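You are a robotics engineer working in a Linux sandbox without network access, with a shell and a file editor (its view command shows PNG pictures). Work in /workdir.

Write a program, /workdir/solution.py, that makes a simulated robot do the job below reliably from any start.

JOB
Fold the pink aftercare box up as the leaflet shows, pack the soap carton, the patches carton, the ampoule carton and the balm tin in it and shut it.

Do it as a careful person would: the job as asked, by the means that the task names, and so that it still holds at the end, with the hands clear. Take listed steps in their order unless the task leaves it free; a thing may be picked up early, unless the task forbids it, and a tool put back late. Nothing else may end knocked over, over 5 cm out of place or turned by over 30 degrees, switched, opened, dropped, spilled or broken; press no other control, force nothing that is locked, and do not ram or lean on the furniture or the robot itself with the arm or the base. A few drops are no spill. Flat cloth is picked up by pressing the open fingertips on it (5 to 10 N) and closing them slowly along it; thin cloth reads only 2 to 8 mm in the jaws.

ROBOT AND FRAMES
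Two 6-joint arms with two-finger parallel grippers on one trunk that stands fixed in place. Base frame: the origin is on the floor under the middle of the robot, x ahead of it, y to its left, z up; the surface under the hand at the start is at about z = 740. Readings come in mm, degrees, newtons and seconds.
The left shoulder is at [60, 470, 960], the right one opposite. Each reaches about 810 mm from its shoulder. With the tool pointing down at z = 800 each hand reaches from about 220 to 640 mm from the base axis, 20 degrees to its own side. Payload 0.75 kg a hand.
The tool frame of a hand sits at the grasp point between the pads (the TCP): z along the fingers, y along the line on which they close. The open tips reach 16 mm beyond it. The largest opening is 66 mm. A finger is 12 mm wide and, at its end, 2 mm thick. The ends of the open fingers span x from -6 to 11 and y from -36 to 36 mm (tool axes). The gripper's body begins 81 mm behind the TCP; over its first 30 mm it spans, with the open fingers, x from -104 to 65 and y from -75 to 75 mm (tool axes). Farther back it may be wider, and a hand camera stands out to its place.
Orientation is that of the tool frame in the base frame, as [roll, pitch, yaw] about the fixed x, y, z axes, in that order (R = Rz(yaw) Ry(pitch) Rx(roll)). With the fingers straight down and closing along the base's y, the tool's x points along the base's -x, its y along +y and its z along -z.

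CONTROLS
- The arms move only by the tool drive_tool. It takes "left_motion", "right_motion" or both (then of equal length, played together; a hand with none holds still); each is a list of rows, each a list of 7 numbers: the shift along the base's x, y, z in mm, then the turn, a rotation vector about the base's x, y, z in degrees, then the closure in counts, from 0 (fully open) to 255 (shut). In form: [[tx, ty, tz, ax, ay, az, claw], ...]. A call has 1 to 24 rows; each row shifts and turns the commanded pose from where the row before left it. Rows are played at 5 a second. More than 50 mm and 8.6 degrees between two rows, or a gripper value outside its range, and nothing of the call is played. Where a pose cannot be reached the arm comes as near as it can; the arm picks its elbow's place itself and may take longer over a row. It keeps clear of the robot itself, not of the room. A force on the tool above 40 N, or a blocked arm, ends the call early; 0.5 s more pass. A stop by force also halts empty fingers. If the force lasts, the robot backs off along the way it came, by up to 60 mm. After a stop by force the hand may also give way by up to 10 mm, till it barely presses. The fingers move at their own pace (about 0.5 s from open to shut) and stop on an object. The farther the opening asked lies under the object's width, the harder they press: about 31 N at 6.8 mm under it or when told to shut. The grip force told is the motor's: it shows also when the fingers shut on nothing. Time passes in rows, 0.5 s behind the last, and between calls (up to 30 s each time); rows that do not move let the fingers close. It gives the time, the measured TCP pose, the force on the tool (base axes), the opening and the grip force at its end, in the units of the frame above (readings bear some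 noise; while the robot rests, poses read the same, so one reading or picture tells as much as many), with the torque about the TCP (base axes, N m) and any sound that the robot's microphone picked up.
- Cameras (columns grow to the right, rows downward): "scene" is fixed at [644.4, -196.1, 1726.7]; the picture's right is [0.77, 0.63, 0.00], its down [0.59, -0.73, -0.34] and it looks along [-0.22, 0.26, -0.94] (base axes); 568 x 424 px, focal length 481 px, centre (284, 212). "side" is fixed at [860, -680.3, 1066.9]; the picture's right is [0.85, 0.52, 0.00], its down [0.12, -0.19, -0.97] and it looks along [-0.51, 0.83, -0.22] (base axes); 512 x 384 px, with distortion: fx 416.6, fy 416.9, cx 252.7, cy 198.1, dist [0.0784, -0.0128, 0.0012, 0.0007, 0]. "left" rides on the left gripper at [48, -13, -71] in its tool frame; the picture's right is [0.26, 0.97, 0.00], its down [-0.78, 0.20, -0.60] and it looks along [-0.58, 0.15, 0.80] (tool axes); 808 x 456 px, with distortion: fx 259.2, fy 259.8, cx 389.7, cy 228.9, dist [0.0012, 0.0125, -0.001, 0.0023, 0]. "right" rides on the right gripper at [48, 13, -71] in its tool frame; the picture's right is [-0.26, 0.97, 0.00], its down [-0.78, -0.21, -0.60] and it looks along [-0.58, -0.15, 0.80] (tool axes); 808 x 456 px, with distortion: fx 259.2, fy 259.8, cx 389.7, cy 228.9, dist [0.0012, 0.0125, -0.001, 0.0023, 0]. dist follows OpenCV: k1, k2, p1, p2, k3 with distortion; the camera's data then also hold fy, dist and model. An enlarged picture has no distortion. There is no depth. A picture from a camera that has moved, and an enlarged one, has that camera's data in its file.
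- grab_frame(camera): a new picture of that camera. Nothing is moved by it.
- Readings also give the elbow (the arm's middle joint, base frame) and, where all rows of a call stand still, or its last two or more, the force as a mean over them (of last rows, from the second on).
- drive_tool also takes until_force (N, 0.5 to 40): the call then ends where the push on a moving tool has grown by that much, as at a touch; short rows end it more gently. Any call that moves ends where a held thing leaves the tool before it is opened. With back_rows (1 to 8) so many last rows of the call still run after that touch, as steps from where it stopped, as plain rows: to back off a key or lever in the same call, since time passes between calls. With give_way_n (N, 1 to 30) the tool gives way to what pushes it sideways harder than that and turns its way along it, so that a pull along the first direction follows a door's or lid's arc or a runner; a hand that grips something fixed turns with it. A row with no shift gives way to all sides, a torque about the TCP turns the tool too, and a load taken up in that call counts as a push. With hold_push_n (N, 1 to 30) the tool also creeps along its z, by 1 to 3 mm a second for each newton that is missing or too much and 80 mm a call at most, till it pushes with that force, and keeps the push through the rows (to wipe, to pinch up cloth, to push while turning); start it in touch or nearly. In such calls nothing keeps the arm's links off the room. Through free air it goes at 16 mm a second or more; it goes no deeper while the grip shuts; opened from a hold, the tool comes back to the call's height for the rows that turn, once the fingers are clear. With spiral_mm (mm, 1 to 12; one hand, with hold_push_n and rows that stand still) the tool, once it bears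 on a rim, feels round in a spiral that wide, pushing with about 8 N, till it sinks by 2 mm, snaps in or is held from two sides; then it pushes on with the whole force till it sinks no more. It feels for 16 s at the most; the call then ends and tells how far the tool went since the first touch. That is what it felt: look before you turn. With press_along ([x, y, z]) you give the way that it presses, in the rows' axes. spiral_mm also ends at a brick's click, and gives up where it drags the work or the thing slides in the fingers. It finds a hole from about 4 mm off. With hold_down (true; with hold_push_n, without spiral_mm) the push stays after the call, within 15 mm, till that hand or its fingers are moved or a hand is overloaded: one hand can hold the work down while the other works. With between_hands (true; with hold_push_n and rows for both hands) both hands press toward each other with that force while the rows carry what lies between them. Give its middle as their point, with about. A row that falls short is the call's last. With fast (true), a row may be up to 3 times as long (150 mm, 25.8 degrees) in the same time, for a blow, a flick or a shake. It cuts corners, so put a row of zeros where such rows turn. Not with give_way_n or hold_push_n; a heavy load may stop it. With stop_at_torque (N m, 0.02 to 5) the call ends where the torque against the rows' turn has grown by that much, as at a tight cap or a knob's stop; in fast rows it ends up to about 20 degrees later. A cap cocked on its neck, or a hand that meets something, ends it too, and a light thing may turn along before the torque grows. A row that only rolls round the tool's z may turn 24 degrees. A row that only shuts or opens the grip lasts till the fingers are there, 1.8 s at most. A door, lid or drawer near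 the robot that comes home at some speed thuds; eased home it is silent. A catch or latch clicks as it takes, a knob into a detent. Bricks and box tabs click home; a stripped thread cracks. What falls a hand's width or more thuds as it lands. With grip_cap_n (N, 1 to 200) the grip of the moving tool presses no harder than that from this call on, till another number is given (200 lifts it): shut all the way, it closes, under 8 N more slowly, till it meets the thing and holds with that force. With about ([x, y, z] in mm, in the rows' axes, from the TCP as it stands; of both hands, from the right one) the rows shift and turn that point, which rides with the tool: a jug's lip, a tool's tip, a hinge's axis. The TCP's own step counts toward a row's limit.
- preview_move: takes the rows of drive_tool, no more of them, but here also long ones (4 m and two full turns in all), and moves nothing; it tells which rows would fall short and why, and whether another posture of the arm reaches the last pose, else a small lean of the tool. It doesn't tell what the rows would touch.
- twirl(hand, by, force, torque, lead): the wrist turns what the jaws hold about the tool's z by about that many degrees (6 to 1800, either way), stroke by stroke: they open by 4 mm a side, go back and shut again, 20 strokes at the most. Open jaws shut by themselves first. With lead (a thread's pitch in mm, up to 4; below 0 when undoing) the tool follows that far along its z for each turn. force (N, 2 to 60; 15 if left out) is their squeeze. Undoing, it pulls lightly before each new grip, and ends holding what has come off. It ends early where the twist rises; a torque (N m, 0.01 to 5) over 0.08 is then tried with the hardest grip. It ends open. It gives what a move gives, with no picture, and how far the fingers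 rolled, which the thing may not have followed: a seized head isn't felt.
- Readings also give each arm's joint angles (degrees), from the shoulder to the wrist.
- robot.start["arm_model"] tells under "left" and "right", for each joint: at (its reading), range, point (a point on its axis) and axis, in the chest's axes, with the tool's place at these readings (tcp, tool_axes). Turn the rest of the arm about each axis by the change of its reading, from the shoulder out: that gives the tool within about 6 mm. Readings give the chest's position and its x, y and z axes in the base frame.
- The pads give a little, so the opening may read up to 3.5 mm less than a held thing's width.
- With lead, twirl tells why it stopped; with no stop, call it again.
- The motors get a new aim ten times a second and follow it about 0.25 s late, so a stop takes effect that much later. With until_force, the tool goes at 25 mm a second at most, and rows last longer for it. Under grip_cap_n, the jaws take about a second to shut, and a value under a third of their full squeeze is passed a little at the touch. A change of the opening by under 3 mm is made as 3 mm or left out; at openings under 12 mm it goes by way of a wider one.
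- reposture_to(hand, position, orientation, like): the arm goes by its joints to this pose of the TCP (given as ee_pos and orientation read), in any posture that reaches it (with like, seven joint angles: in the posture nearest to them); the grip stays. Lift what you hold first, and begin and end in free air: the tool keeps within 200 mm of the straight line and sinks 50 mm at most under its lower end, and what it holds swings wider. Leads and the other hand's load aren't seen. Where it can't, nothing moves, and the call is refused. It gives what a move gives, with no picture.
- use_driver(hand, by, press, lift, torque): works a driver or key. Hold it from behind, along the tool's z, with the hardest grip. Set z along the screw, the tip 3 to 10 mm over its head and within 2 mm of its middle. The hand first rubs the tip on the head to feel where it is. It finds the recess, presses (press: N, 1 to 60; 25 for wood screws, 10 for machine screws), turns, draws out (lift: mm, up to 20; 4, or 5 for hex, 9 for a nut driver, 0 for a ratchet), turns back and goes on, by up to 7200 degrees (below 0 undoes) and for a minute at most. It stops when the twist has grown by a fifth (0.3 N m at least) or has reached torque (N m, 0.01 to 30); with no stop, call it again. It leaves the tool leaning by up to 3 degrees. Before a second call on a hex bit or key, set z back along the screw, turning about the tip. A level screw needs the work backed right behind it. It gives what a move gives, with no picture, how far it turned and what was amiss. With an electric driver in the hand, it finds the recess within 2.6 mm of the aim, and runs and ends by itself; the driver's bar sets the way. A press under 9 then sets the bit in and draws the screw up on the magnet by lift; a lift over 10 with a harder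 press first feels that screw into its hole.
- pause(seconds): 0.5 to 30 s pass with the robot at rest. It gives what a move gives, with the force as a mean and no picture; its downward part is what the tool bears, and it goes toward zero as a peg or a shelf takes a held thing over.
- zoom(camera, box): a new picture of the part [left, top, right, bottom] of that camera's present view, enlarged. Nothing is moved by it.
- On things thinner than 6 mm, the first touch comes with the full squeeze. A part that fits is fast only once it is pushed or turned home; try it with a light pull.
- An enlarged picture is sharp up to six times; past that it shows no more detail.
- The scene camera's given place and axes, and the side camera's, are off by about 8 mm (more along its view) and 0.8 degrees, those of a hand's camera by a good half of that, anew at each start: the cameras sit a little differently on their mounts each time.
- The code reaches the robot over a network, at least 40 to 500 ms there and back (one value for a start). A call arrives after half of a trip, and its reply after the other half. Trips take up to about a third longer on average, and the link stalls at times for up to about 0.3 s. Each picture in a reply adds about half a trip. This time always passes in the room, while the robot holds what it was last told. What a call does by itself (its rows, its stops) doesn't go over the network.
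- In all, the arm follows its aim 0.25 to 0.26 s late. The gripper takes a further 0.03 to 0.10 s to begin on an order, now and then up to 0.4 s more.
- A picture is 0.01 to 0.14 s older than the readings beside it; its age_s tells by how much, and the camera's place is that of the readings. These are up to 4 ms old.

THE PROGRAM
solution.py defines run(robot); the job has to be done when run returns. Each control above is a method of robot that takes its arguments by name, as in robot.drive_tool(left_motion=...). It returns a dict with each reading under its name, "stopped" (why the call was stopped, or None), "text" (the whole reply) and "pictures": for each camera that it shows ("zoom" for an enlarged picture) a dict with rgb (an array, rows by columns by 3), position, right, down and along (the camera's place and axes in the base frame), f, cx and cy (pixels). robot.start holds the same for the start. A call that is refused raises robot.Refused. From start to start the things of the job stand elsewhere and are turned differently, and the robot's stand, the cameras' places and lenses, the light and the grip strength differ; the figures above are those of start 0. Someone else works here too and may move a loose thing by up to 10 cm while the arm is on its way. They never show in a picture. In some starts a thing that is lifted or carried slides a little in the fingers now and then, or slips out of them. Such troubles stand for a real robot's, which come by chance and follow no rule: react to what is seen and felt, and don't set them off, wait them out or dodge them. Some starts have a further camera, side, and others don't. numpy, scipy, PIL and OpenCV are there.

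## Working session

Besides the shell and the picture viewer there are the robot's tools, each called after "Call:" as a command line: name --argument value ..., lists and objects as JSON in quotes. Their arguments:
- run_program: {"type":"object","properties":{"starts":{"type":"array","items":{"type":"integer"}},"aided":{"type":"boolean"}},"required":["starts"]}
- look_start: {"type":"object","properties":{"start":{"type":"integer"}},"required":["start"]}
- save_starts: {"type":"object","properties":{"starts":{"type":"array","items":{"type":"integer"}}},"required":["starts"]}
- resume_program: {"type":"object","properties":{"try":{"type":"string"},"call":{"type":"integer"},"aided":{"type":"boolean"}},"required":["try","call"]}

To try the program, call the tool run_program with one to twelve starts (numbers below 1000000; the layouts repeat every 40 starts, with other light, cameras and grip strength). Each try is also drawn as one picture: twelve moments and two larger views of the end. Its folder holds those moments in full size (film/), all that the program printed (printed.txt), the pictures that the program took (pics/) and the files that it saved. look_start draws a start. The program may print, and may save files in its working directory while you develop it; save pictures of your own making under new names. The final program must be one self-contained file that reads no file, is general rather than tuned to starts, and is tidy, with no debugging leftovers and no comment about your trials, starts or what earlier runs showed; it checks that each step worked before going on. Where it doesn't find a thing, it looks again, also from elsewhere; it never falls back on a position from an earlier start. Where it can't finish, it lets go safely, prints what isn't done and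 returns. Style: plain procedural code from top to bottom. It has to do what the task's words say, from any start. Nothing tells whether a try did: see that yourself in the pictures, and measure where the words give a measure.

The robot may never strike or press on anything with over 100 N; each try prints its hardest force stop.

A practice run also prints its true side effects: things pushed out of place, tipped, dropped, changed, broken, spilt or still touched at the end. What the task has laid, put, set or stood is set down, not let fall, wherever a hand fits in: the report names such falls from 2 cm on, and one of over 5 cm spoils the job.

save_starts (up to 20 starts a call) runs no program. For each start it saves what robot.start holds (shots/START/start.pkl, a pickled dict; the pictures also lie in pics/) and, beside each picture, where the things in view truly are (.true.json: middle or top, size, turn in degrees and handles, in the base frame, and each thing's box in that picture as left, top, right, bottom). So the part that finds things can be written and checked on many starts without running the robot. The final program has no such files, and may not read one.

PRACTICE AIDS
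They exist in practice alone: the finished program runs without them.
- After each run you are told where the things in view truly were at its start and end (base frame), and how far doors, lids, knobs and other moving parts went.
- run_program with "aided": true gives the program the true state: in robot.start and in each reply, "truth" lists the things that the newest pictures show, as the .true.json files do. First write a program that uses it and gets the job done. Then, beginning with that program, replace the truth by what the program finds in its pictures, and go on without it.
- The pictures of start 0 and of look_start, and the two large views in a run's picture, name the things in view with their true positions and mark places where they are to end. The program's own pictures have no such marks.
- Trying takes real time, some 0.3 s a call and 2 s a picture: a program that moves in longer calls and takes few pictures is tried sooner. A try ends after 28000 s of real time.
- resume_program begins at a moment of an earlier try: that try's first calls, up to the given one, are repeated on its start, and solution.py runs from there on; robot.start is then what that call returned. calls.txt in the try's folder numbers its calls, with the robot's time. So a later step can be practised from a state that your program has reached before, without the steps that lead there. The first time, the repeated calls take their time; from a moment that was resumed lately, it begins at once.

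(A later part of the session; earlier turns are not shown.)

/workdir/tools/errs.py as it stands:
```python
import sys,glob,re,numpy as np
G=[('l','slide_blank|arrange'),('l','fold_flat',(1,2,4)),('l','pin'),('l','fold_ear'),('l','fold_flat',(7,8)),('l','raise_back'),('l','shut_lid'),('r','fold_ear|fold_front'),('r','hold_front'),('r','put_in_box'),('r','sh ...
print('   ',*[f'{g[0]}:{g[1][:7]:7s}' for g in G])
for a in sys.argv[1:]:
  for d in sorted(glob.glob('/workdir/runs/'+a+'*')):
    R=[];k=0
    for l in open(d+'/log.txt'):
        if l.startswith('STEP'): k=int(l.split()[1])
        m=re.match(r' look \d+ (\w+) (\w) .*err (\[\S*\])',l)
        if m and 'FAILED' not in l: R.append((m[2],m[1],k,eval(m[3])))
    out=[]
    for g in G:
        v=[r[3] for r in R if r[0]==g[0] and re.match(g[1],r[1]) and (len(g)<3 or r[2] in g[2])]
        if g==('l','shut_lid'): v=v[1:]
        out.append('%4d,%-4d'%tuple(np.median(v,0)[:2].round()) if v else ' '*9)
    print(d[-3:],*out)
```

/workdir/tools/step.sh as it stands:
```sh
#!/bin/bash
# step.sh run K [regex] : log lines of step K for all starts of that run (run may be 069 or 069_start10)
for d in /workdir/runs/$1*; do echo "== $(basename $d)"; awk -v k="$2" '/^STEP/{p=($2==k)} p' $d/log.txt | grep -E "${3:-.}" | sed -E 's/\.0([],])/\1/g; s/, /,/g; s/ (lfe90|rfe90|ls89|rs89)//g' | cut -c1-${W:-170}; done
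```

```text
truly, at the end (base frame, mm): pink aftercare box middle [344.0, 57.0, 741.0], turned -41.0 degrees; soap carton middle [338.0, 102.0, 753.0], turned -42.0 degrees; pink aftercare box inside top [345.0, 59.0, 743.0], turned -41.0 degrees; patches carton middle [391.0, 56.0, 752.0], turned -39.0 degrees; ampoule carton middle [359.0, 17.0, 752.0], turned -40.0 degrees; balm tin middle [306.0, 61.0, 752.0], turned -39.0 degrees; pink aftercare box left back ear middle [341.0, 144.0, 767.0], turned to 89.4 degrees (shut 90.0, open 0.0); pink aftercare box left lid wing middle [284.0, 115.0, 773.0], turned to 88.7 degrees (shut 90.0, open 0.0); pink aftercare box left side middle [278.0, 114.0, 767.0], turned to 89.6 degrees (shut 90.0, open 0.0); pink aftercare box back wall middle [388.0, 109.0, 767.0], turned to 87.5 degrees (shut 90.0, open 0.0); pink aftercare box lid middle [348.0, 63.0, 792.0], turned to 93.1 degrees (shut 90.0, open 0.0); pink aftercare box right back ear middle [429.0, 67.0, 767.0], turned to 89.4 degrees (shut 90.0, open 0.0); pink aftercare box left front ear middle [259.0, 47.0, 767.0], turned to 89.6 degrees (shut 90.0, open 0.0); pink aftercare box right front ear middle [345.0, -28.0, 767.0], turned to 89.6 degrees (shut 90.0, open 0.0); pink aftercare box wall top middle [302.0, 10.0, 792.0], turned to 92.9 degrees (shut 90.0, open 0.0); pink aftercare box lid flap middle [307.0, 16.0, 770.0], turned to 85.6 degrees (shut 90.0, open 0.0)
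truly, parts that move: pink aftercare box back wall turns from 90 (shut) to 0 (open) degrees: -0 at the start, -8.1 to 90.5 on the way, 87.5 at the end; pink aftercare box right side turns from 90 (shut) to 0 (open) degrees: -0 at the start, -0 to 142.7 on the way, 89.6 at the end; pink aftercare box front wall turns from 90 (shut) to 0 (open) degrees: -0 at the start, -0.1 to 90.7 on the way, 89.5 at the end; pink aftercare box right back ear turns from 90 (shut) to 0 (open) degrees: 0 at the start, -18.1 to 154.7 on the way, 89.4 at the end; pink aftercare box wall top turns from 90 (shut) to 0 (open) degrees: -0 at the start, -0.1 to 93.2 on the way, 92.9 at the end; pink aftercare box left side turns from 90 (shut) to 0 (open) degrees: -0 at the start, -0 to 141.6 on the way, 89.6 at the end; pink aftercare box right front ear turns from 90 (shut) to 0 (open) degrees: -0 at the start, -18.2 to 136.9 on the way, 89.6 at the end; pink aftercare box inner wall turns from 90 (shut) to 0 (open) degrees: -0 at the start, -0.1 to 123.6 on the way, 87.3 at the end

start 115: the program ran to its end; ended at 1290 s after 617 calls; force stops 0; side effects: care box lid is still touched; picture: runs/098_start115/film.png
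truly, at the start (base frame, mm): pink aftercare box middle [353.0, 86.0, 741.0], turned -52.0 degrees; soap carton middle [457.0, -83.0, 758.0], turned -50.0 degrees; pink aftercare box inside top [355.0, 87.0, 743.0], turned -52.0 degrees; patches carton middle [605.0, -88.0, 757.0], turned -50.0 degrees; ampoule carton middle [541.0, -12.0, 757.0], turned -50.0 degrees; balm tin middle [521.0, -159.0, 757.0], turned -50.0 degrees; pink aftercare box right front ear middle [350.0, -60.0, 741.0], turned to -0.0 degrees (shut 90.0, open 0.0); pink aftercare box left side middle [284.0, 174.0, 741.0], turned to -0.0 degrees (shut 90.0, open 0.0); pink aftercare box back wall middle [426.0, 143.0, 741.0], turned to -0.0 degrees (shut 90.0, open 0.0); pink aftercare box front wall middle [281.0, 28.0, 741.0], turned to -0.0 degrees (shut 90.0, open 0.0); pink aftercare box left back ear middle [356.0, 230.0, 741.0], turned to 0.0 degrees (shut 90.0, open 0.0); pink aftercare box left front ear middle [211.0, 116.0, 741.0], turned to -0.0 degrees (shut 90.0, open 0.0); pink aftercare box wall top middle [258.0, 11.0, 741.0], turned to -0.0 degrees (shut 90.0, open 0.0); aftercare board middle [531.0, -86.0, 744.0], turned -50.0 degrees; pink aftercare box right side middle [423.0, -2.0, 741.0], turned to -0.0 degrees (shut 90.0, open 0.0); pink aftercare box inner wall middle [236.0, -7.0, 741.0], turned to -0.0 degrees (shut 90.0, open 0.0)
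truly, at the end (base frame, mm): pink aftercare box middle [118.0, 208.0, 1042.0], turned -97.0 degrees; soap carton middle [457.0, -83.0, 758.0], turned -50.0 degrees; patches carton middle [605.0, -88.0, 757.0], turned -50.0 degrees; ampoule carton middle [541.0, -12.0, 757.0], turned -50.0 degrees; balm tin middle [521.0, -159.0, 757.0], turned -50.0 degrees; pink aftercare box left lid wing middle [305.0, 266.0, 973.0], turned to 27.5 degrees (shut 90.0, open 0.0); pink aftercare box lid middle [297.0, 211.0, 1055.0], turned to -1.9 degrees (shut 90.0, open 0.0); pink aftercare box lid flap middle [379.0, 210.0, 1060.0], turned to 0.5 degrees (shut 90.0, open 0.0); pink aftercare box left back ear middle [185.0, 261.0, 1008.0], turned to 84.7 degrees (shut 90.0, open 0.0); pink aftercare box back wall middle [210.0, 211.0, 1049.0], turned to -0.9 degrees (shut 90.0, open 0.0); pink aftercare box right lid wing middle [294.0, 188.0, 1137.0], turned to 88.1 degrees (shut 90.0, open 0.0); pink aftercare box right back ear middle [178.0, 205.0, 1111.0], turned to 84.2 degrees (shut 90.0, open 0.0); pink aftercare box left side middle [121.0, 273.0, 978.0], turned to 88.8 degrees (shut 90.0, open 0.0); pink aftercare box right side middle [111.0, 189.0, 1130.0], turned to 88.9 degrees (shut 90.0, open 0.0); pink aftercare box left front ear middle [56.0, 257.0, 998.0], turned to 89.6 degrees (shut 90.0, open 0.0); pink aftercare box inner wall middle [57.0, 230.0, 1049.0], turned to 97.5 degrees (shut 90.0, open 0.0)
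truly, parts that move: pink aftercare box right front ear turns from 90 (shut) to 0 (open) degrees: -0 at the start, -17.3 to 134.2 on the way, 89.6 at the end; pink aftercare box left side turns from 90 (shut) to 0 (open) degrees: -0 at the start, -0 to 140.6 on the way, 88.8 at the end; pink aftercare box back wall turns from 90 (shut) to 0 (open) degrees: -0 at the start, -3.4 to 2.6 on the way, -0.9 at the end; pink aftercare box front wall turns from 90 (shut) to 0 (open) degrees: -0 at the start, -0.1 to 90.8 on the way, 89.5 at the end; pink aftercare box left back ear turns from 90 (shut) to 0 (open) degrees: 0 at the start, -12.8 to 146.3 on the way, 84.7 at the end; pink aftercare box left front ear turns from 90 (shut) to 0 (open) degrees: -0 at the start, -12.8 to 135 on the way, 89.6 at the end; pink aftercare box wall top turns from 90 (shut) to 0 (open) degrees: -0 at the start, -0.1 to 84.6 on the way, 81.7 at the end; pink aftercare box right side turns from 90 (shut) to 0 (open) degrees: -0 at the start, -0 to 142.4 on the way, 88.9 at the end
Could not crease the wings: the box is not to be seen from near
Could not crease the wings: the box is not to be seen
Could not crease the wings: the box is not to be seen
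Could not crease the wings: the box is not to be seen
Could not crease the wings: the box is not to be seen
Could not crease the wings: the box is not to be seen

start 116: the program ran to its end; ended at 1796 s after 869 calls; force stops 0; side effects: none; picture: runs/098_start116/film.png
truly, at the start (base frame, mm): pink aftercare box middle [361.0, 89.0, 741.0], turned -40.0 degrees; soap carton middle [485.0, -88.0, 758.0], turned -51.0 degrees; pink aftercare box inside top [362.0, 90.0, 743.0], turned -40.0 degrees; patches carton middle [634.0, -95.0, 757.0], turned -51.0 degrees; ampoule carton middle [570.0, -18.0, 757.0], turned -51.0 degrees; balm tin middle [549.0, -165.0, 757.0], turned -51.0 degrees; pink aftercare box front wall middle [302.0, 18.0, 741.0], turned to -0.0 degrees (shut 90.0, open 0.0); pink aftercare box left front ear middle [216.0, 89.0, 741.0], turned to -0.0 degrees (shut 90.0, open 0.0); pink aftercare box wall top middle [283.0, -4.0, 741.0], turned to -0.0 degrees (shut 90.0, open 0.0); pink aftercare box inner wall middle [265.0, -26.0, 741.0], turned to -0.0 degrees (shut 90.0, open 0.0); pink aftercare box left side middle [275.0, 160.0, 741.0], turned to -0.0 degrees (shut 90.0, open 0.0); pink aftercare box right front ear middle [388.0, -54.0, 741.0], turned to -0.0 degrees (shut 90.0, open 0.0); pink aftercare box back wall middle [420.0, 160.0, 741.0], turned to -0.0 degrees (shut 90.0, open 0.0); pink aftercare box left back ear middle [333.0, 231.0, 741.0], turned to 0.0 degrees (shut 90.0, open 0.0); pink aftercare box right side middle [447.0, 17.0, 741.0], turned to -0.0 degrees (shut 90.0, open 0.0); pink aftercare box right back ear middle [506.0, 88.0, 741.0], turned to 0.0 degrees (shut 90.0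, open 0.0)
truly, at the end (base frame, mm): pink aftercare box middle [335.0, 50.0, 741.0], turned -41.0 degrees; soap carton middle [327.0, 96.0, 753.0], turned -41.0 degrees; pink aftercare box inside top [336.0, 51.0, 743.0], turned -41.0 degrees; patches carton middle [387.0, 47.0, 752.0], turned -44.0 degrees; ampoule carton middle [350.0, 12.0, 752.0], turned -41.0 degrees; balm tin middle [296.0, 58.0, 752.0], turned -34.0 degrees; pink aftercare box left back ear middle [333.0, 136.0, 767.0], turned to 89.4 degrees (shut 90.0, open 0.0); pink aftercare box left lid wing middle [276.0, 107.0, 774.0], turned to 90.8 degrees (shut 90.0, open 0.0); pink aftercare box left side middle [270.0, 107.0, 767.0], turned to 89.6 degrees (shut 90.0, open 0.0); pink aftercare box back wall middle [380.0, 101.0, 767.0], turned to 87.5 degrees (shut 90.0, open 0.0); pink aftercare box lid middle [340.0, 55.0, 793.0], turned to 91.9 degrees (shut 90.0, open 0.0); pink aftercare box right back ear middle [421.0, 59.0, 767.0], turned to 89.4 degrees (shut 90.0, open 0.0); pink aftercare box right front ear middle [337.0, -36.0, 767.0], turned to 89.6 degrees (shut 90.0, open 0.0); pink aftercare box left front ear middle [250.0, 40.0, 767.0], turned to 89.6 degrees (shut 90.0, open 0.0); pink aftercare box wall top middle [293.0, 2.0, 793.0], turned to 80.9 degrees (shut 90.0, open 0.0); pink aftercare box lid flap middle [299.0, 8.0, 773.0], turned to 87.1 degrees (shut 90.0, open 0.0)
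truly, parts that move: pink aftercare box front wall turns from 90 (shut) to 0 (open) degrees: -0 at the start, -0.1 to 90.5 on the way, 89.6 at the end; pink aftercare box left front ear turns from 90 (shut) to 0 (open) degrees: -0 at the start, -10.8 to 132.4 on the way, 89.6 at the end; pink aftercare box wall top turns from 90 (shut) to 0 (open) degrees: -0 at the start, -0.3 to 83.8 on the way, 80.9 at the end; pink aftercare box inner wall turns from 90 (shut) to 0 (open) degrees: -0 at the start, -0 to 122.9 on the way, 98.8 at the end; pink aftercare box left side turns from 90 (shut) to 0 (open) degrees: -0 at the start, -0 to 140.3 on the way, 89.6 at the end; pink aftercare box right front ear turns from 90 (shut) to 0 (open) degrees: -0 at the start, -14.5 to 135.5 on the way, 89.6 at the end; pink aftercare box back wall turns from 90 (shut) to 0 (open) degrees: -0 at the start, -1.8 to 90.5 on the way, 87.5 at the end; pink aftercare box left back ear turns from 90 (shut) to 0 (open) degrees: 0 at the start, -10.8 to 146.4 on the way, 89.4 at the end

start 117: the program ran to its end; ended at 1939 s after 857 calls; force stops 0; side effects: none; picture: runs/098_start117/film.png
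truly, at the start (base frame, mm): pink aftercare box middle [337.0, 89.0, 741.0], turned -21.0 degrees; soap carton middle [477.0, -87.0, 758.0], turned -53.0 degrees; pink aftercare box inside top [337.0, 90.0, 743.0], turned -21.0 degrees; patches carton middle [625.0, -102.0, 757.0], turned -53.0 degrees; ampoule carton middle [565.0, -22.0, 757.0], turned -53.0 degrees; balm tin middle [537.0, -168.0, 757.0], turned -53.0 degrees; pink aftercare box back wall middle [370.0, 175.0, 741.0], turned to -0.0 degrees (shut 90.0, open 0.0); pink aftercare box left side middle [232.0, 129.0, 741.0], turned to -0.0 degrees (shut 90.0, open 0.0); pink aftercare box front wall middle [304.0, 2.0, 741.0], turned to -0.0 degrees (shut 90.0, open 0.0); pink aftercare box right side middle [442.0, 48.0, 741.0], turned to -0.0 degrees (shut 90.0, open 0.0); pink aftercare box inner wall middle [283.0, -51.0, 741.0], turned to -0.0 degrees (shut 90.0, open 0.0); pink aftercare box left back ear middle [265.0, 214.0, 741.0], turned to 0.0 degrees (shut 90.0, open 0.0); pink aftercare box right back ear middle [474.0, 134.0, 741.0], turned to 0.0 degrees (shut 90.0, open 0.0); pink aftercare box wall top middle [293.0, -24.0, 741.0], turned to -0.0 degrees (shut 90.0, open 0.0); pink aftercare box left front ear middle [199.0, 42.0, 741.0], turned to -0.0 degrees (shut 90.0, open 0.0); pink aftercare box right front ear middle [408.0, -38.0, 741.0], turned to -0.0 degrees (shut 90.0, open 0.0)
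truly, at the end (base frame, mm): pink aftercare box middle [348.0, 52.0, 741.0], turned -44.0 degrees; soap carton middle [345.0, 96.0, 753.0], turned -44.0 degrees; pink aftercare box inside top [349.0, 53.0, 743.0], turned -44.0 degrees; patches carton middle [393.0, 48.0, 752.0], turned -44.0 degrees; ampoule carton middle [362.0, 10.0, 752.0], turned -43.0 degrees; balm tin middle [307.0, 57.0, 752.0], turned -39.0 degrees; pink aftercare box left back ear middle [350.0, 138.0, 767.0], turned to 89.4 degrees (shut 90.0, open 0.0); pink aftercare box left lid wing middle [292.0, 111.0, 773.0], turned to 91.3 degrees (shut 90.0, open 0.0); pink aftercare box left side middle [286.0, 112.0, 767.0], turned to 89.6 degrees (shut 90.0, open 0.0); pink aftercare box back wall middle [395.0, 101.0, 767.0], turned to 87.6 degrees (shut 90.0, open 0.0); pink aftercare box lid middle [353.0, 57.0, 792.0], turned to 93.2 degrees (shut 90.0, open 0.0); pink aftercare box left front ear middle [263.0, 46.0, 767.0], turned to 89.6 degrees (shut 90.0, open 0.0); pink aftercare box right back ear middle [434.0, 58.0, 767.0], turned to 89.4 degrees (shut 90.0, open 0.0); pink aftercare box right front ear middle [346.0, -34.0, 767.0], turned to 89.6 degrees (shut 90.0, open 0.0); pink aftercare box wall top middle [304.0, 6.0, 792.0], turned to 91.1 degrees (shut 90.0, open 0.0); pink aftercare box lid flap middle [310.0, 12.0, 770.0], turned to 86.0 degrees (shut 90.0, open 0.0)
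truly, parts that move: pink aftercare box back wall turns from 90 (shut) to 0 (open) degrees: -0 at the start, -2.4 to 90.5 on the way, 87.6 at the end; pink aftercare box left side turns from 90 (shut) to 0 (open) degrees: -0 at the start, -0 to 139.3 on the way, 89.6 at the end; pink aftercare box front wall turns from 90 (shut) to 0 (open) degrees: -0 at the start, -0.1 to 90.6 on the way, 89.5 at the end; pink aftercare box right side turns from 90 (shut) to 0 (open) degrees: -0 at the start, -0 to 141.6 on the way, 89.7 at the end; pink aftercare box inner wall turns from 90 (shut) to 0 (open) degrees: -0 at the start, -0 to 123.3 on the way, 88.6 at the end; pink aftercare box left back ear turns from 90 (shut) to 0 (open) degrees: 0 at the start, -9.7 to 146.5 on the way, 89.4 at the end; pink aftercare box right back ear turns from 90 (shut) to 0 (open) degrees: 0 at the start, -14.6 to 140.4 on the way, 89.4 at the end; pink aftercare box wall top turns from 90 (shut) to 0 (open) degrees: -0 at the start, -0.1 to 91.7 on the way, 91.1 at the end

start 120: the program ran to its end; ended at 2086 s after 1076 calls; force stops 1, the hardest at 40 N; side effects: none; picture: runs/098_start120/film.png
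truly, at the start (base frame, mm): pink aftercare box middle [360.0, 153.0, 741.0], turned -32.0 degrees; soap carton middle [454.0, -73.0, 758.0], turned -62.0 degrees; pink aftercare box inside top [361.0, 155.0, 743.0], turned -32.0 degrees; patches carton middle [599.0, -109.0, 757.0], turned -62.0 degrees; ampoule carton middle [551.0, -21.0, 757.0], turned -62.0 degrees; balm tin middle [502.0, -161.0, 757.0], turned -62.0 degrees; pink aftercare box back wall middle [409.0, 232.0, 741.0], turned to -0.0 degrees (shut 90.0, open 0.0); pink aftercare box left side middle [265.0, 212.0, 741.0], turned to -0.0 degrees (shut 90.0, open 0.0); pink aftercare box left back ear middle [313.0, 290.0, 741.0], turned to 0.0 degrees (shut 90.0, open 0.0); pink aftercare box front wall middle [312.0, 75.0, 741.0], turned to -0.0 degrees (shut 90.0, open 0.0); pink aftercare box right side middle [456.0, 94.0, 741.0], turned to -0.0 degrees (shut 90.0, open 0.0); pink aftercare box right back ear middle [504.0, 173.0, 741.0], turned to 0.0 degrees (shut 90.0, open 0.0); pink aftercare box lid middle [455.0, 306.0, 741.0], turned to -0.0 degrees (shut 90.0, open 0.0); pink aftercare box wall top middle [297.0, 50.0, 741.0], turned to -0.0 degrees (shut 90.0, open 0.0); pink aftercare box left front ear middle [216.0, 134.0, 741.0], turned to -0.0 degrees (shut 90.0, open 0.0); pink aftercare box left lid wing middle [370.0, 361.0, 741.0], turned to 0.0 degrees (shut 90.0, open 0.0)
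truly, at the end (base frame, mm): pink aftercare box middle [340.0, 47.0, 741.0], turned -43.0 degrees; soap carton middle [335.0, 90.0, 753.0], turned -43.0 degrees; pink aftercare box inside top [341.0, 48.0, 743.0], turned -43.0 degrees; patches carton middle [387.0, 44.0, 752.0], turned -44.0 degrees; ampoule carton middle [354.0, 5.0, 752.0], turned -43.0 degrees; balm tin middle [300.0, 54.0, 752.0], turned -52.0 degrees; pink aftercare box left back ear middle [341.0, 133.0, 767.0], turned to 89.4 degrees (shut 90.0, open 0.0); pink aftercare box left lid wing middle [283.0, 106.0, 774.0], turned to 90.2 degrees (shut 90.0, open 0.0); pink aftercare box left side middle [277.0, 106.0, 767.0], turned to 89.6 degrees (shut 90.0, open 0.0); pink aftercare box back wall middle [386.0, 96.0, 767.0], turned to 87.5 degrees (shut 90.0, open 0.0); pink aftercare box lid middle [345.0, 52.0, 793.0], turned to 92.4 degrees (shut 90.0, open 0.0); pink aftercare box right front ear middle [338.0, -39.0, 767.0], turned to 89.6 degrees (shut 90.0, open 0.0); pink aftercare box right back ear middle [426.0, 53.0, 767.0], turned to 89.4 degrees (shut 90.0, open 0.0); pink aftercare box left front ear middle [254.0, 40.0, 767.0], turned to 89.6 degrees (shut 90.0, open 0.0); pink aftercare box wall top middle [296.0, 0.0, 793.0], turned to 81.6 degrees (shut 90.0, open 0.0); pink aftercare box lid flap middle [302.0, 6.0, 771.0], turned to 87.2 degrees (shut 90.0, open 0.0)
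truly, parts that move: pink aftercare box back wall turns from 90 (shut) to 0 (open) degrees: -0 at the start, -2.3 to 90.5 on the way, 87.5 at the end; pink aftercare box left side turns from 90 (shut) to 0 (open) degrees: -0 at the start, -0 to 140.5 on the way, 89.6 at the end; pink aftercare box left back ear turns from 90 (shut) to 0 (open) degrees: 0 at the start, -11.8 to 149.1 on the way, 89.4 at the end; pink aftercare box front wall turns from 90 (shut) to 0 (open) degrees: -0 at the start, -0.2 to 91.7 on the way, 89.5 at the end; pink aftercare box right side turns from 90 (shut) to 0 (open) degrees: -0 at the start, -0 to 140.7 on the way, 89.6 at the end; pink aftercare box right back ear turns from 90 (shut) to 0 (open) degrees: 0 at the start, -12.7 to 146 on the way, 89.4 at the end; pink aftercare box lid turns from 90 (shut) to 0 (open) degrees: -0 at the start, -0.4 to 93 on the way, 92.4 at the end; pink aftercare box wall top turns from 90 (shut) to 0 (open) degrees: -0 at the start, -5.3 to 83.7 on the way, 81.6 at the end
Could not roll the front wall in: the inner wall meets resistance
Could not crease the wings: stopped in row 3 (left hand): the force on the tool passed its limit at 40 N (the readings are from after the stop); the commanded pose is now the measured one

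start 121: the program ran to its end; ended at 1828 s after 893 calls; force stops 0; side effects: none; picture: runs/098_start121/film.png
truly, at the start (base frame, mm): pink aftercare box middle [326.0, 136.0, 741.0], turned -58.0 degrees; soap carton middle [455.0, -70.0, 758.0], turned -49.0 degrees; pink aftercare box inside top [327.0, 136.0, 743.0], turned -58.0 degrees; patches carton middle [603.0, -73.0, 757.0], turned -49.0 degrees; ampoule carton middle [537.0, 2.0, 757.0], turned -49.0 degrees; balm tin middle [521.0, -146.0, 757.0], turned -49.0 degrees; pink aftercare box back wall middle [404.0, 185.0, 741.0], turned to -0.0 degrees (shut 90.0, open 0.0); pink aftercare box right back ear middle [463.0, 90.0, 741.0], turned to 0.0 degrees (shut 90.0, open 0.0); pink aftercare box lid middle [477.0, 231.0, 741.0], turned to -0.0 degrees (shut 90.0, open 0.0); pink aftercare box right side middle [386.0, 41.0, 741.0], turned to -0.0 degrees (shut 90.0, open 0.0); pink aftercare box left back ear middle [343.0, 279.0, 741.0], turned to 0.0 degrees (shut 90.0, open 0.0); pink aftercare box left side middle [266.0, 230.0, 741.0], turned to -0.0 degrees (shut 90.0, open 0.0); pink aftercare box right lid wing middle [534.0, 148.0, 741.0], turned to 0.0 degrees (shut 90.0, open 0.0); pink aftercare box front wall middle [248.0, 86.0, 741.0], turned to -0.0 degrees (shut 90.0, open 0.0); pink aftercare box left lid wing middle [426.0, 318.0, 741.0], turned to 0.0 degrees (shut 90.0, open 0.0); pink aftercare box wall top middle [223.0, 71.0, 741.0], turned to -0.0 degrees (shut 90.0, open 0.0)
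truly, at the end (base frame, mm): pink aftercare box middle [341.0, 51.0, 741.0], turned -42.0 degrees; soap carton middle [334.0, 97.0, 753.0], turned -43.0 degrees; pink aftercare box inside top [342.0, 53.0, 743.0], turned -42.0 degrees; patches carton middle [392.0, 49.0, 752.0], turned -43.0 degrees; ampoule carton middle [355.0, 13.0, 752.0], turned -41.0 degrees; balm tin middle [302.0, 56.0, 752.0], turned -34.0 degrees; pink aftercare box left back ear middle [340.0, 137.0, 767.0], turned to 89.4 degrees (shut 90.0, open 0.0); pink aftercare box left lid wing middle [283.0, 109.0, 773.0], turned to 91.3 degrees (shut 90.0, open 0.0); pink aftercare box left side middle [277.0, 109.0, 767.0], turned to 89.6 degrees (shut 90.0, open 0.0); pink aftercare box back wall middle [386.0, 102.0, 767.0], turned to 87.6 degrees (shut 90.0, open 0.0); pink aftercare box lid middle [346.0, 57.0, 792.0], turned to 93.2 degrees (shut 90.0, open 0.0); pink aftercare box right back ear middle [427.0, 59.0, 767.0], turned to 89.4 degrees (shut 90.0, open 0.0); pink aftercare box right front ear middle [341.0, -34.0, 767.0], turned to 89.6 degrees (shut 90.0, open 0.0); pink aftercare box left front ear middle [256.0, 43.0, 767.0], turned to 89.6 degrees (shut 90.0, open 0.0); pink aftercare box wall top middle [298.0, 4.0, 792.0], turned to 92.2 degrees (shut 90.0, open 0.0); pink aftercare box lid flap middle [304.0, 10.0, 770.0], turned to 85.8 degrees (shut 90.0, open 0.0)
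truly, parts that move: pink aftercare box back wall turns from 90 (shut) to 0 (open) degrees: -0 at the start, -3.5 to 90.5 on the way, 87.6 at the end; pink aftercare box right back ear turns from 90 (shut) to 0 (open) degrees: 0 at the start, -12.7 to 147.5 on the way, 89.4 at the end; pink aftercare box lid turns from 90 (shut) to 0 (open) degrees: -0 at the start, -1 to 93.5 on the way, 93.2 at the end; pink aftercare box right side turns from 90 (shut) to 0 (open) degrees: -0 at the start, -0 to 140.7 on the way, 89.6 at the end; pink aftercare box left back ear turns from 90 (shut) to 0 (open) degrees: 0 at the start, -6.3 to 148.1 on the way, 89.4 at the end; pink aftercare box left side turns from 90 (shut) to 0 (open) degrees: -0 at the start, -0 to 137.7 on the way, 89.6 at the end; pink aftercare box right lid wing turns from 90 (shut) to 0 (open) degrees: 0 at the start, 0 to 153.8 on the way, 91 at the end; pink aftercare box front wall turns from 90 (shut) to 0 (open) degrees: -0 at the start, -0.2 to 91.4 on the way, 89.5 at the end

start 122: the program ran to its end; ended at 1926 s after 989 calls; force stops 0; side effects: none; picture: runs/098_start122/film.png
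truly, at the start (base frame, mm): pink aftercare box middle [293.0, 150.0, 741.0], turned -52.0 degrees; soap carton middle [469.0, -81.0, 758.0], turned -44.0 degrees; pink aftercare box inside top [294.0, 151.0, 743.0], turned -52.0 degrees; patches carton middle [617.0, -72.0, 757.0], turned -44.0 degrees; ampoule carton middle [546.0, -3.0, 757.0], turned -44.0 degrees; balm tin middle [541.0, -151.0, 757.0], turned -44.0 degrees; pink aftercare box right front ear middle [290.0, 5.0, 741.0], turned to -0.0 degrees (shut 90.0, open 0.0); pink aftercare box back wall middle [365.0, 207.0, 741.0], turned to -0.0 degrees (shut 90.0, open 0.0); pink aftercare box lid middle [433.0, 261.0, 741.0], turned to -0.0 degrees (shut 90.0, open 0.0); pink aftercare box left back ear middle [295.0, 295.0, 741.0], turned to 0.0 degrees (shut 90.0, open 0.0); pink aftercare box right side middle [362.0, 62.0, 741.0], turned to -0.0 degrees (shut 90.0, open 0.0); pink aftercare box right back ear middle [434.0, 119.0, 741.0], turned to 0.0 degrees (shut 90.0, open 0.0); pink aftercare box inner wall middle [175.0, 57.0, 741.0], turned to -0.0 degrees (shut 90.0, open 0.0); pink aftercare box wall top middle [198.0, 75.0, 741.0], turned to -0.0 degrees (shut 90.0, open 0.0); pink aftercare box left lid wing middle [373.0, 342.0, 741.0], turned to 0.0 degrees (shut 90.0, open 0.0); pink aftercare box left side middle [223.0, 238.0, 741.0], turned to -0.0 degrees (shut 90.0, open 0.0)
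truly, at the end (base frame, mm): pink aftercare box middle [346.0, 58.0, 741.0], turned -42.0 degrees; soap carton middle [341.0, 103.0, 753.0], turned -42.0 degrees; pink aftercare box inside top [347.0, 60.0, 743.0], turned -42.0 degrees; patches carton middle [394.0, 57.0, 752.0], turned -42.0 degrees; ampoule carton middle [362.0, 20.0, 752.0], turned -41.0 degrees; balm tin middle [308.0, 65.0, 752.0], turned -31.0 degrees; pink aftercare box left back ear middle [345.0, 144.0, 767.0], turned to 89.5 degrees (shut 90.0, open 0.0); pink aftercare box left lid wing middle [287.0, 117.0, 771.0], turned to 88.0 degrees (shut 90.0, open 0.0); pink aftercare box left side middle [281.0, 116.0, 767.0], turned to 89.7 degrees (shut 90.0, open 0.0); pink aftercare box back wall middle [391.0, 109.0, 767.0], turned to 87.6 degrees (shut 90.0, open 0.0); pink aftercare box lid middle [350.0, 64.0, 790.0], turned to 94.2 degrees (shut 90.0, open 0.0); pink aftercare box right back ear middle [431.0, 67.0, 767.0], turned to 89.5 degrees (shut 90.0, open 0.0); pink aftercare box left front ear middle [261.0, 49.0, 767.0], turned to 89.6 degrees (shut 90.0, open 0.0); pink aftercare box right front ear middle [346.0, -27.0, 767.0], turned to 89.6 degrees (shut 90.0, open 0.0); pink aftercare box wall top middle [303.0, 11.0, 792.0], turned to 93.8 degrees (shut 90.0, open 0.0); pink aftercare box lid flap middle [308.0, 17.0, 767.0], turned to 84.1 degrees (shut 90.0, open 0.0)
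truly, parts that move: pink aftercare box right front ear turns from 90 (shut) to 0 (open) degrees: -0 at the start, -14.1 to 136.2 on the way, 89.6 at the end; pink aftercare box back wall turns from 90 (shut) to 0 (open) degrees: -0 at the start, -2.3 to 90.5 on the way, 87.6 at the end; pink aftercare box lid turns from 90 (shut) to 0 (open) degrees: -0 at the start, -0.5 to 94.3 on the way, 94.2 at the end; pink aftercare box left back ear turns from 90 (shut) to 0 (open) degrees: 0 at the start, -14.4 to 146.3 on the way, 89.5 at the end; pink aftercare box right side turns from 90 (shut) to 0 (open) degrees: -0 at the start, -0 to 141.4 on the way, 89.7 at the end; pink aftercare box right back ear turns from 90 (shut) to 0 (open) degrees: 0 at the start, -14 to 146.8 on the way, 89.5 at the end; pink aftercare box inner wall turns from 90 (shut) to 0 (open) degrees: -0 at the start, -0 to 120.7 on the way, 86.6 at the end; pink aftercare box wall top turns from 90 (shut) to 0 (open) degrees: -0 at the start, -4.9 to 93.9 on the way, 93.8 at the end
Could not roll the front wall in: the far finger has caught on the edge of the inner wall
Could not roll the front wall in: the far finger has caught on the edge of the inner wall
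Could not roll the front wall in: the far finger has caught on the edge of the inner wall
Could not roll the front wall in: the far finger has caught on the edge of the inner wall
Could not roll the front wall in: the far finger has caught on the edge of the inner wall
```

```bash
cd /workdir; cp -r prog keep/prog098; python tools/errs.py 098; tools/step.sh 098_start115 7 | head -40; cat tools/tr.sh
```

```text
    l:slide_b l:fold_fl l:pin     l:fold_ea l:fold_fl l:raise_b l:shut_li r:fold_ea r:hold_fr r:put_in_ r:shut_li
106   -9,-1     -8,-2     -8,-4     -8,-5     -6,-2     -8,-2     -6,-2     -8,0      -9,2      -6,0      -9,1   
110   -2,2      -1,2      -3,0      -2,-2     -2,2      -1,2       2,2       0,2       1,2       2,0      -1,4   
113    1,-1      1,0       0,-2      0,-4      2,0       1,-1      4,0       2,2       1,1       3,3       2,2   
114   -2,-3      0,-2     -2,-4     -2,-6     -2,-2     -2,-2      0,-2      2,-3      1,-2      0,-2      0,-1  
115    3,-4      2,-4      3,-6      2,-9      6,-6                          2,-4      2,-4                      
116    4,-2      5,-2      4,-4      4,-6      5,-2      4,-3      5,-2      5,-1      4,1       6,0       4,2   
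117   -4,3      -2,2      -3,1      -2,0      -1,2      -4,2       1,2      -1,4      -2,3       1,3      -1,3   
120    1,-3      2,-3      2,-5      1,-6      3,-3      3,-3      4,-2      2,0       1,0       3,0       2,-1  
121   -1,-2     -1,0      -2,-2     -2,-6      0,-1     -2,-2      1,0       0,1       0,0       2,2       0,1   
122   -1,-4     -2,-2     -1,-4     -3,-6      0,-4      0,-3      0,-2      3,-3      2,-3      1,-2      0,0   
t93    5,-2      4,-1      4,-3      4,-5      6,-1      4,0       8,1       5,1       5,1       8,0       3,3   
t94   -4,0      -4,2      -4,-1     -4,-4     -2,0      -7,-1     -1,1      -3,2      -3,2      -1,3      -3,2   
== 098_start115
STEP 7 crease the wings call 408 t 852
 look 411 fold_flat l   220/0.98/0.7 [359,93,-17] err [6,-5,-0] nudge 0.4 rw=3(0)
   shut_on_edge 416 right wing 7 -> 46.3 
   ~ catch_edge 419 rw24 rbe85 lbe85 [350,98,-17,0]
   catch_edge 421 right wing 7 ->  
 look 424 fold_flat l   275/0.90/0.4 [351,89,-15] err [6,-9,1] nudge 0.6 rw=7(8)
   shut_on_edge 429 right wing 7 -> 47.7 
   ~ catch_edge 432 rw60 rbe85 lbe85 [346,96,-15,0]
   catch_edge 434 right wing 7 ->  
 look 437 fold_flat l   204/0.89/0.4 [346,91,-16] err [4,-6,0] nudge 0.3 rw=22(32)
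   ~ bend_panel 448 rw125 rbe85 lbe85 [342,97,-16,0]
   bend_panel 451 right wing 19.3 121.0 ->  
 look 454 fold_flat l   210/0.91/0.4 [345,91,-16] err [6,-6,0] nudge 0.2 rw=75(74)
   ~ bend_panel 461 rw155 rbe85 lbe85 iw96 [339,97,-16,0]
   bend_panel 463 right wing 45.8 153.0 ->  
 look 466 fold_flat l   209/0.90/0.4 [343,92,-15] err [6,-6,1] nudge 0.1 rw=90(88)
 look 470 hold_front r   102/0.94/1.3 [341,96,-15] err [4,-2,1] nudge 0.2 
 look 481 fold_flat l   109/1.00/1.2 [361,95,-18] err [3,-4,-0] nudge 0.1 lw=0(0)
   shut_on_edge 486 left wing 16 -> 54.9 
   ~ catch_edge 489 lw10 lbe85 rw88 rbe84 [357,99,-19,0]
   catch_edge 491 left wing 16 ->  
 look 494 fold_flat l   109/1.00/1.2 [363,93,-19] err [4,-4,-0] nudge 0.1 lw=11(10)
   shut_on_edge 499 left wing 16 -> 55.0 
   ~ catch_edge 502 lw27 lbe85 rw88 rbe84 [359,96,-20,0]
   catch_edge 504 left wing 16 ->  
 look 507 fold_flat l FAILED wide 20/0.20/3.3 [363,93,-19] err [-36,10,3] nudge 0.0 lw=42(28)
PRINT 507 Could not crease the wings: the box is not to be seen from near
 look 516 find_box l FAILED wide 6/0.03/6.4 [363,93,-19] err [158,-229,141] nudge 0.0 lw=70(28)
 look 519 find_box l FAILED wide 9/0.08/2.7 [363,93,-19] err [70,-175,157] nudge 0.0 lw=26(28)
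 look 522 find_box l FAILED wide 59/0.28/4.9 [363,93,-19] err [-95,-403,-130] nudge 0.0 lw=40(28)
 look 526 find_box l FAILED wide 1/0.01/8.0 [363,93,-19] err [271,-30,107] nudge 0.0 lw=26(28)
 look 529 find_box l FAILED wide 15/0.10/5.7 [363,93,-19] err [83,-358,-144] nudge 0.0 lw=26(28)
PRINT 529 Could not crease the wings: the box is not to be seen
 look 537 find_box l FAILED wide 4/0.02/5.0 [363,93,-19] err [156,-231,142] nudge 0.0 lw=-0(28)
 look 540 find_box l FAILED wide 11/0.09/2.9 [363,93,-19] err [68,-175,158] nudge 0.0 lw=0(28)
 look 543 find_box l FAILED wide 60/0.29/4.8 [363,93,-19] err [-97,-402,-130] nudge 0.0 lw=30(28)
 look 547 find_box l FAILED wide 2/0.03/4.6 [363,93,-19] err [273,-34,108] nudge 0.0 lw=26(28)
 look 550 find_box l FAILED wide 9/0.06/5.8 [363,93,-19] err [84,-358,-144] nudge 0.0 lw=26(28)
PRINT 550 Could not crease the wings: the box is not to be seen
#!/bin/bash
# tr.sh run from to [regex]
awk -v a=$2 -v b=$3 '$1>=a && $1<=b' /workdir/runs/$1/trace.txt | grep -E "${4:-.}" | sed -E 's/\.0([],])/\1/g; s/, /,/g; s/  / /g' | cut -c1-${W:-200}
```

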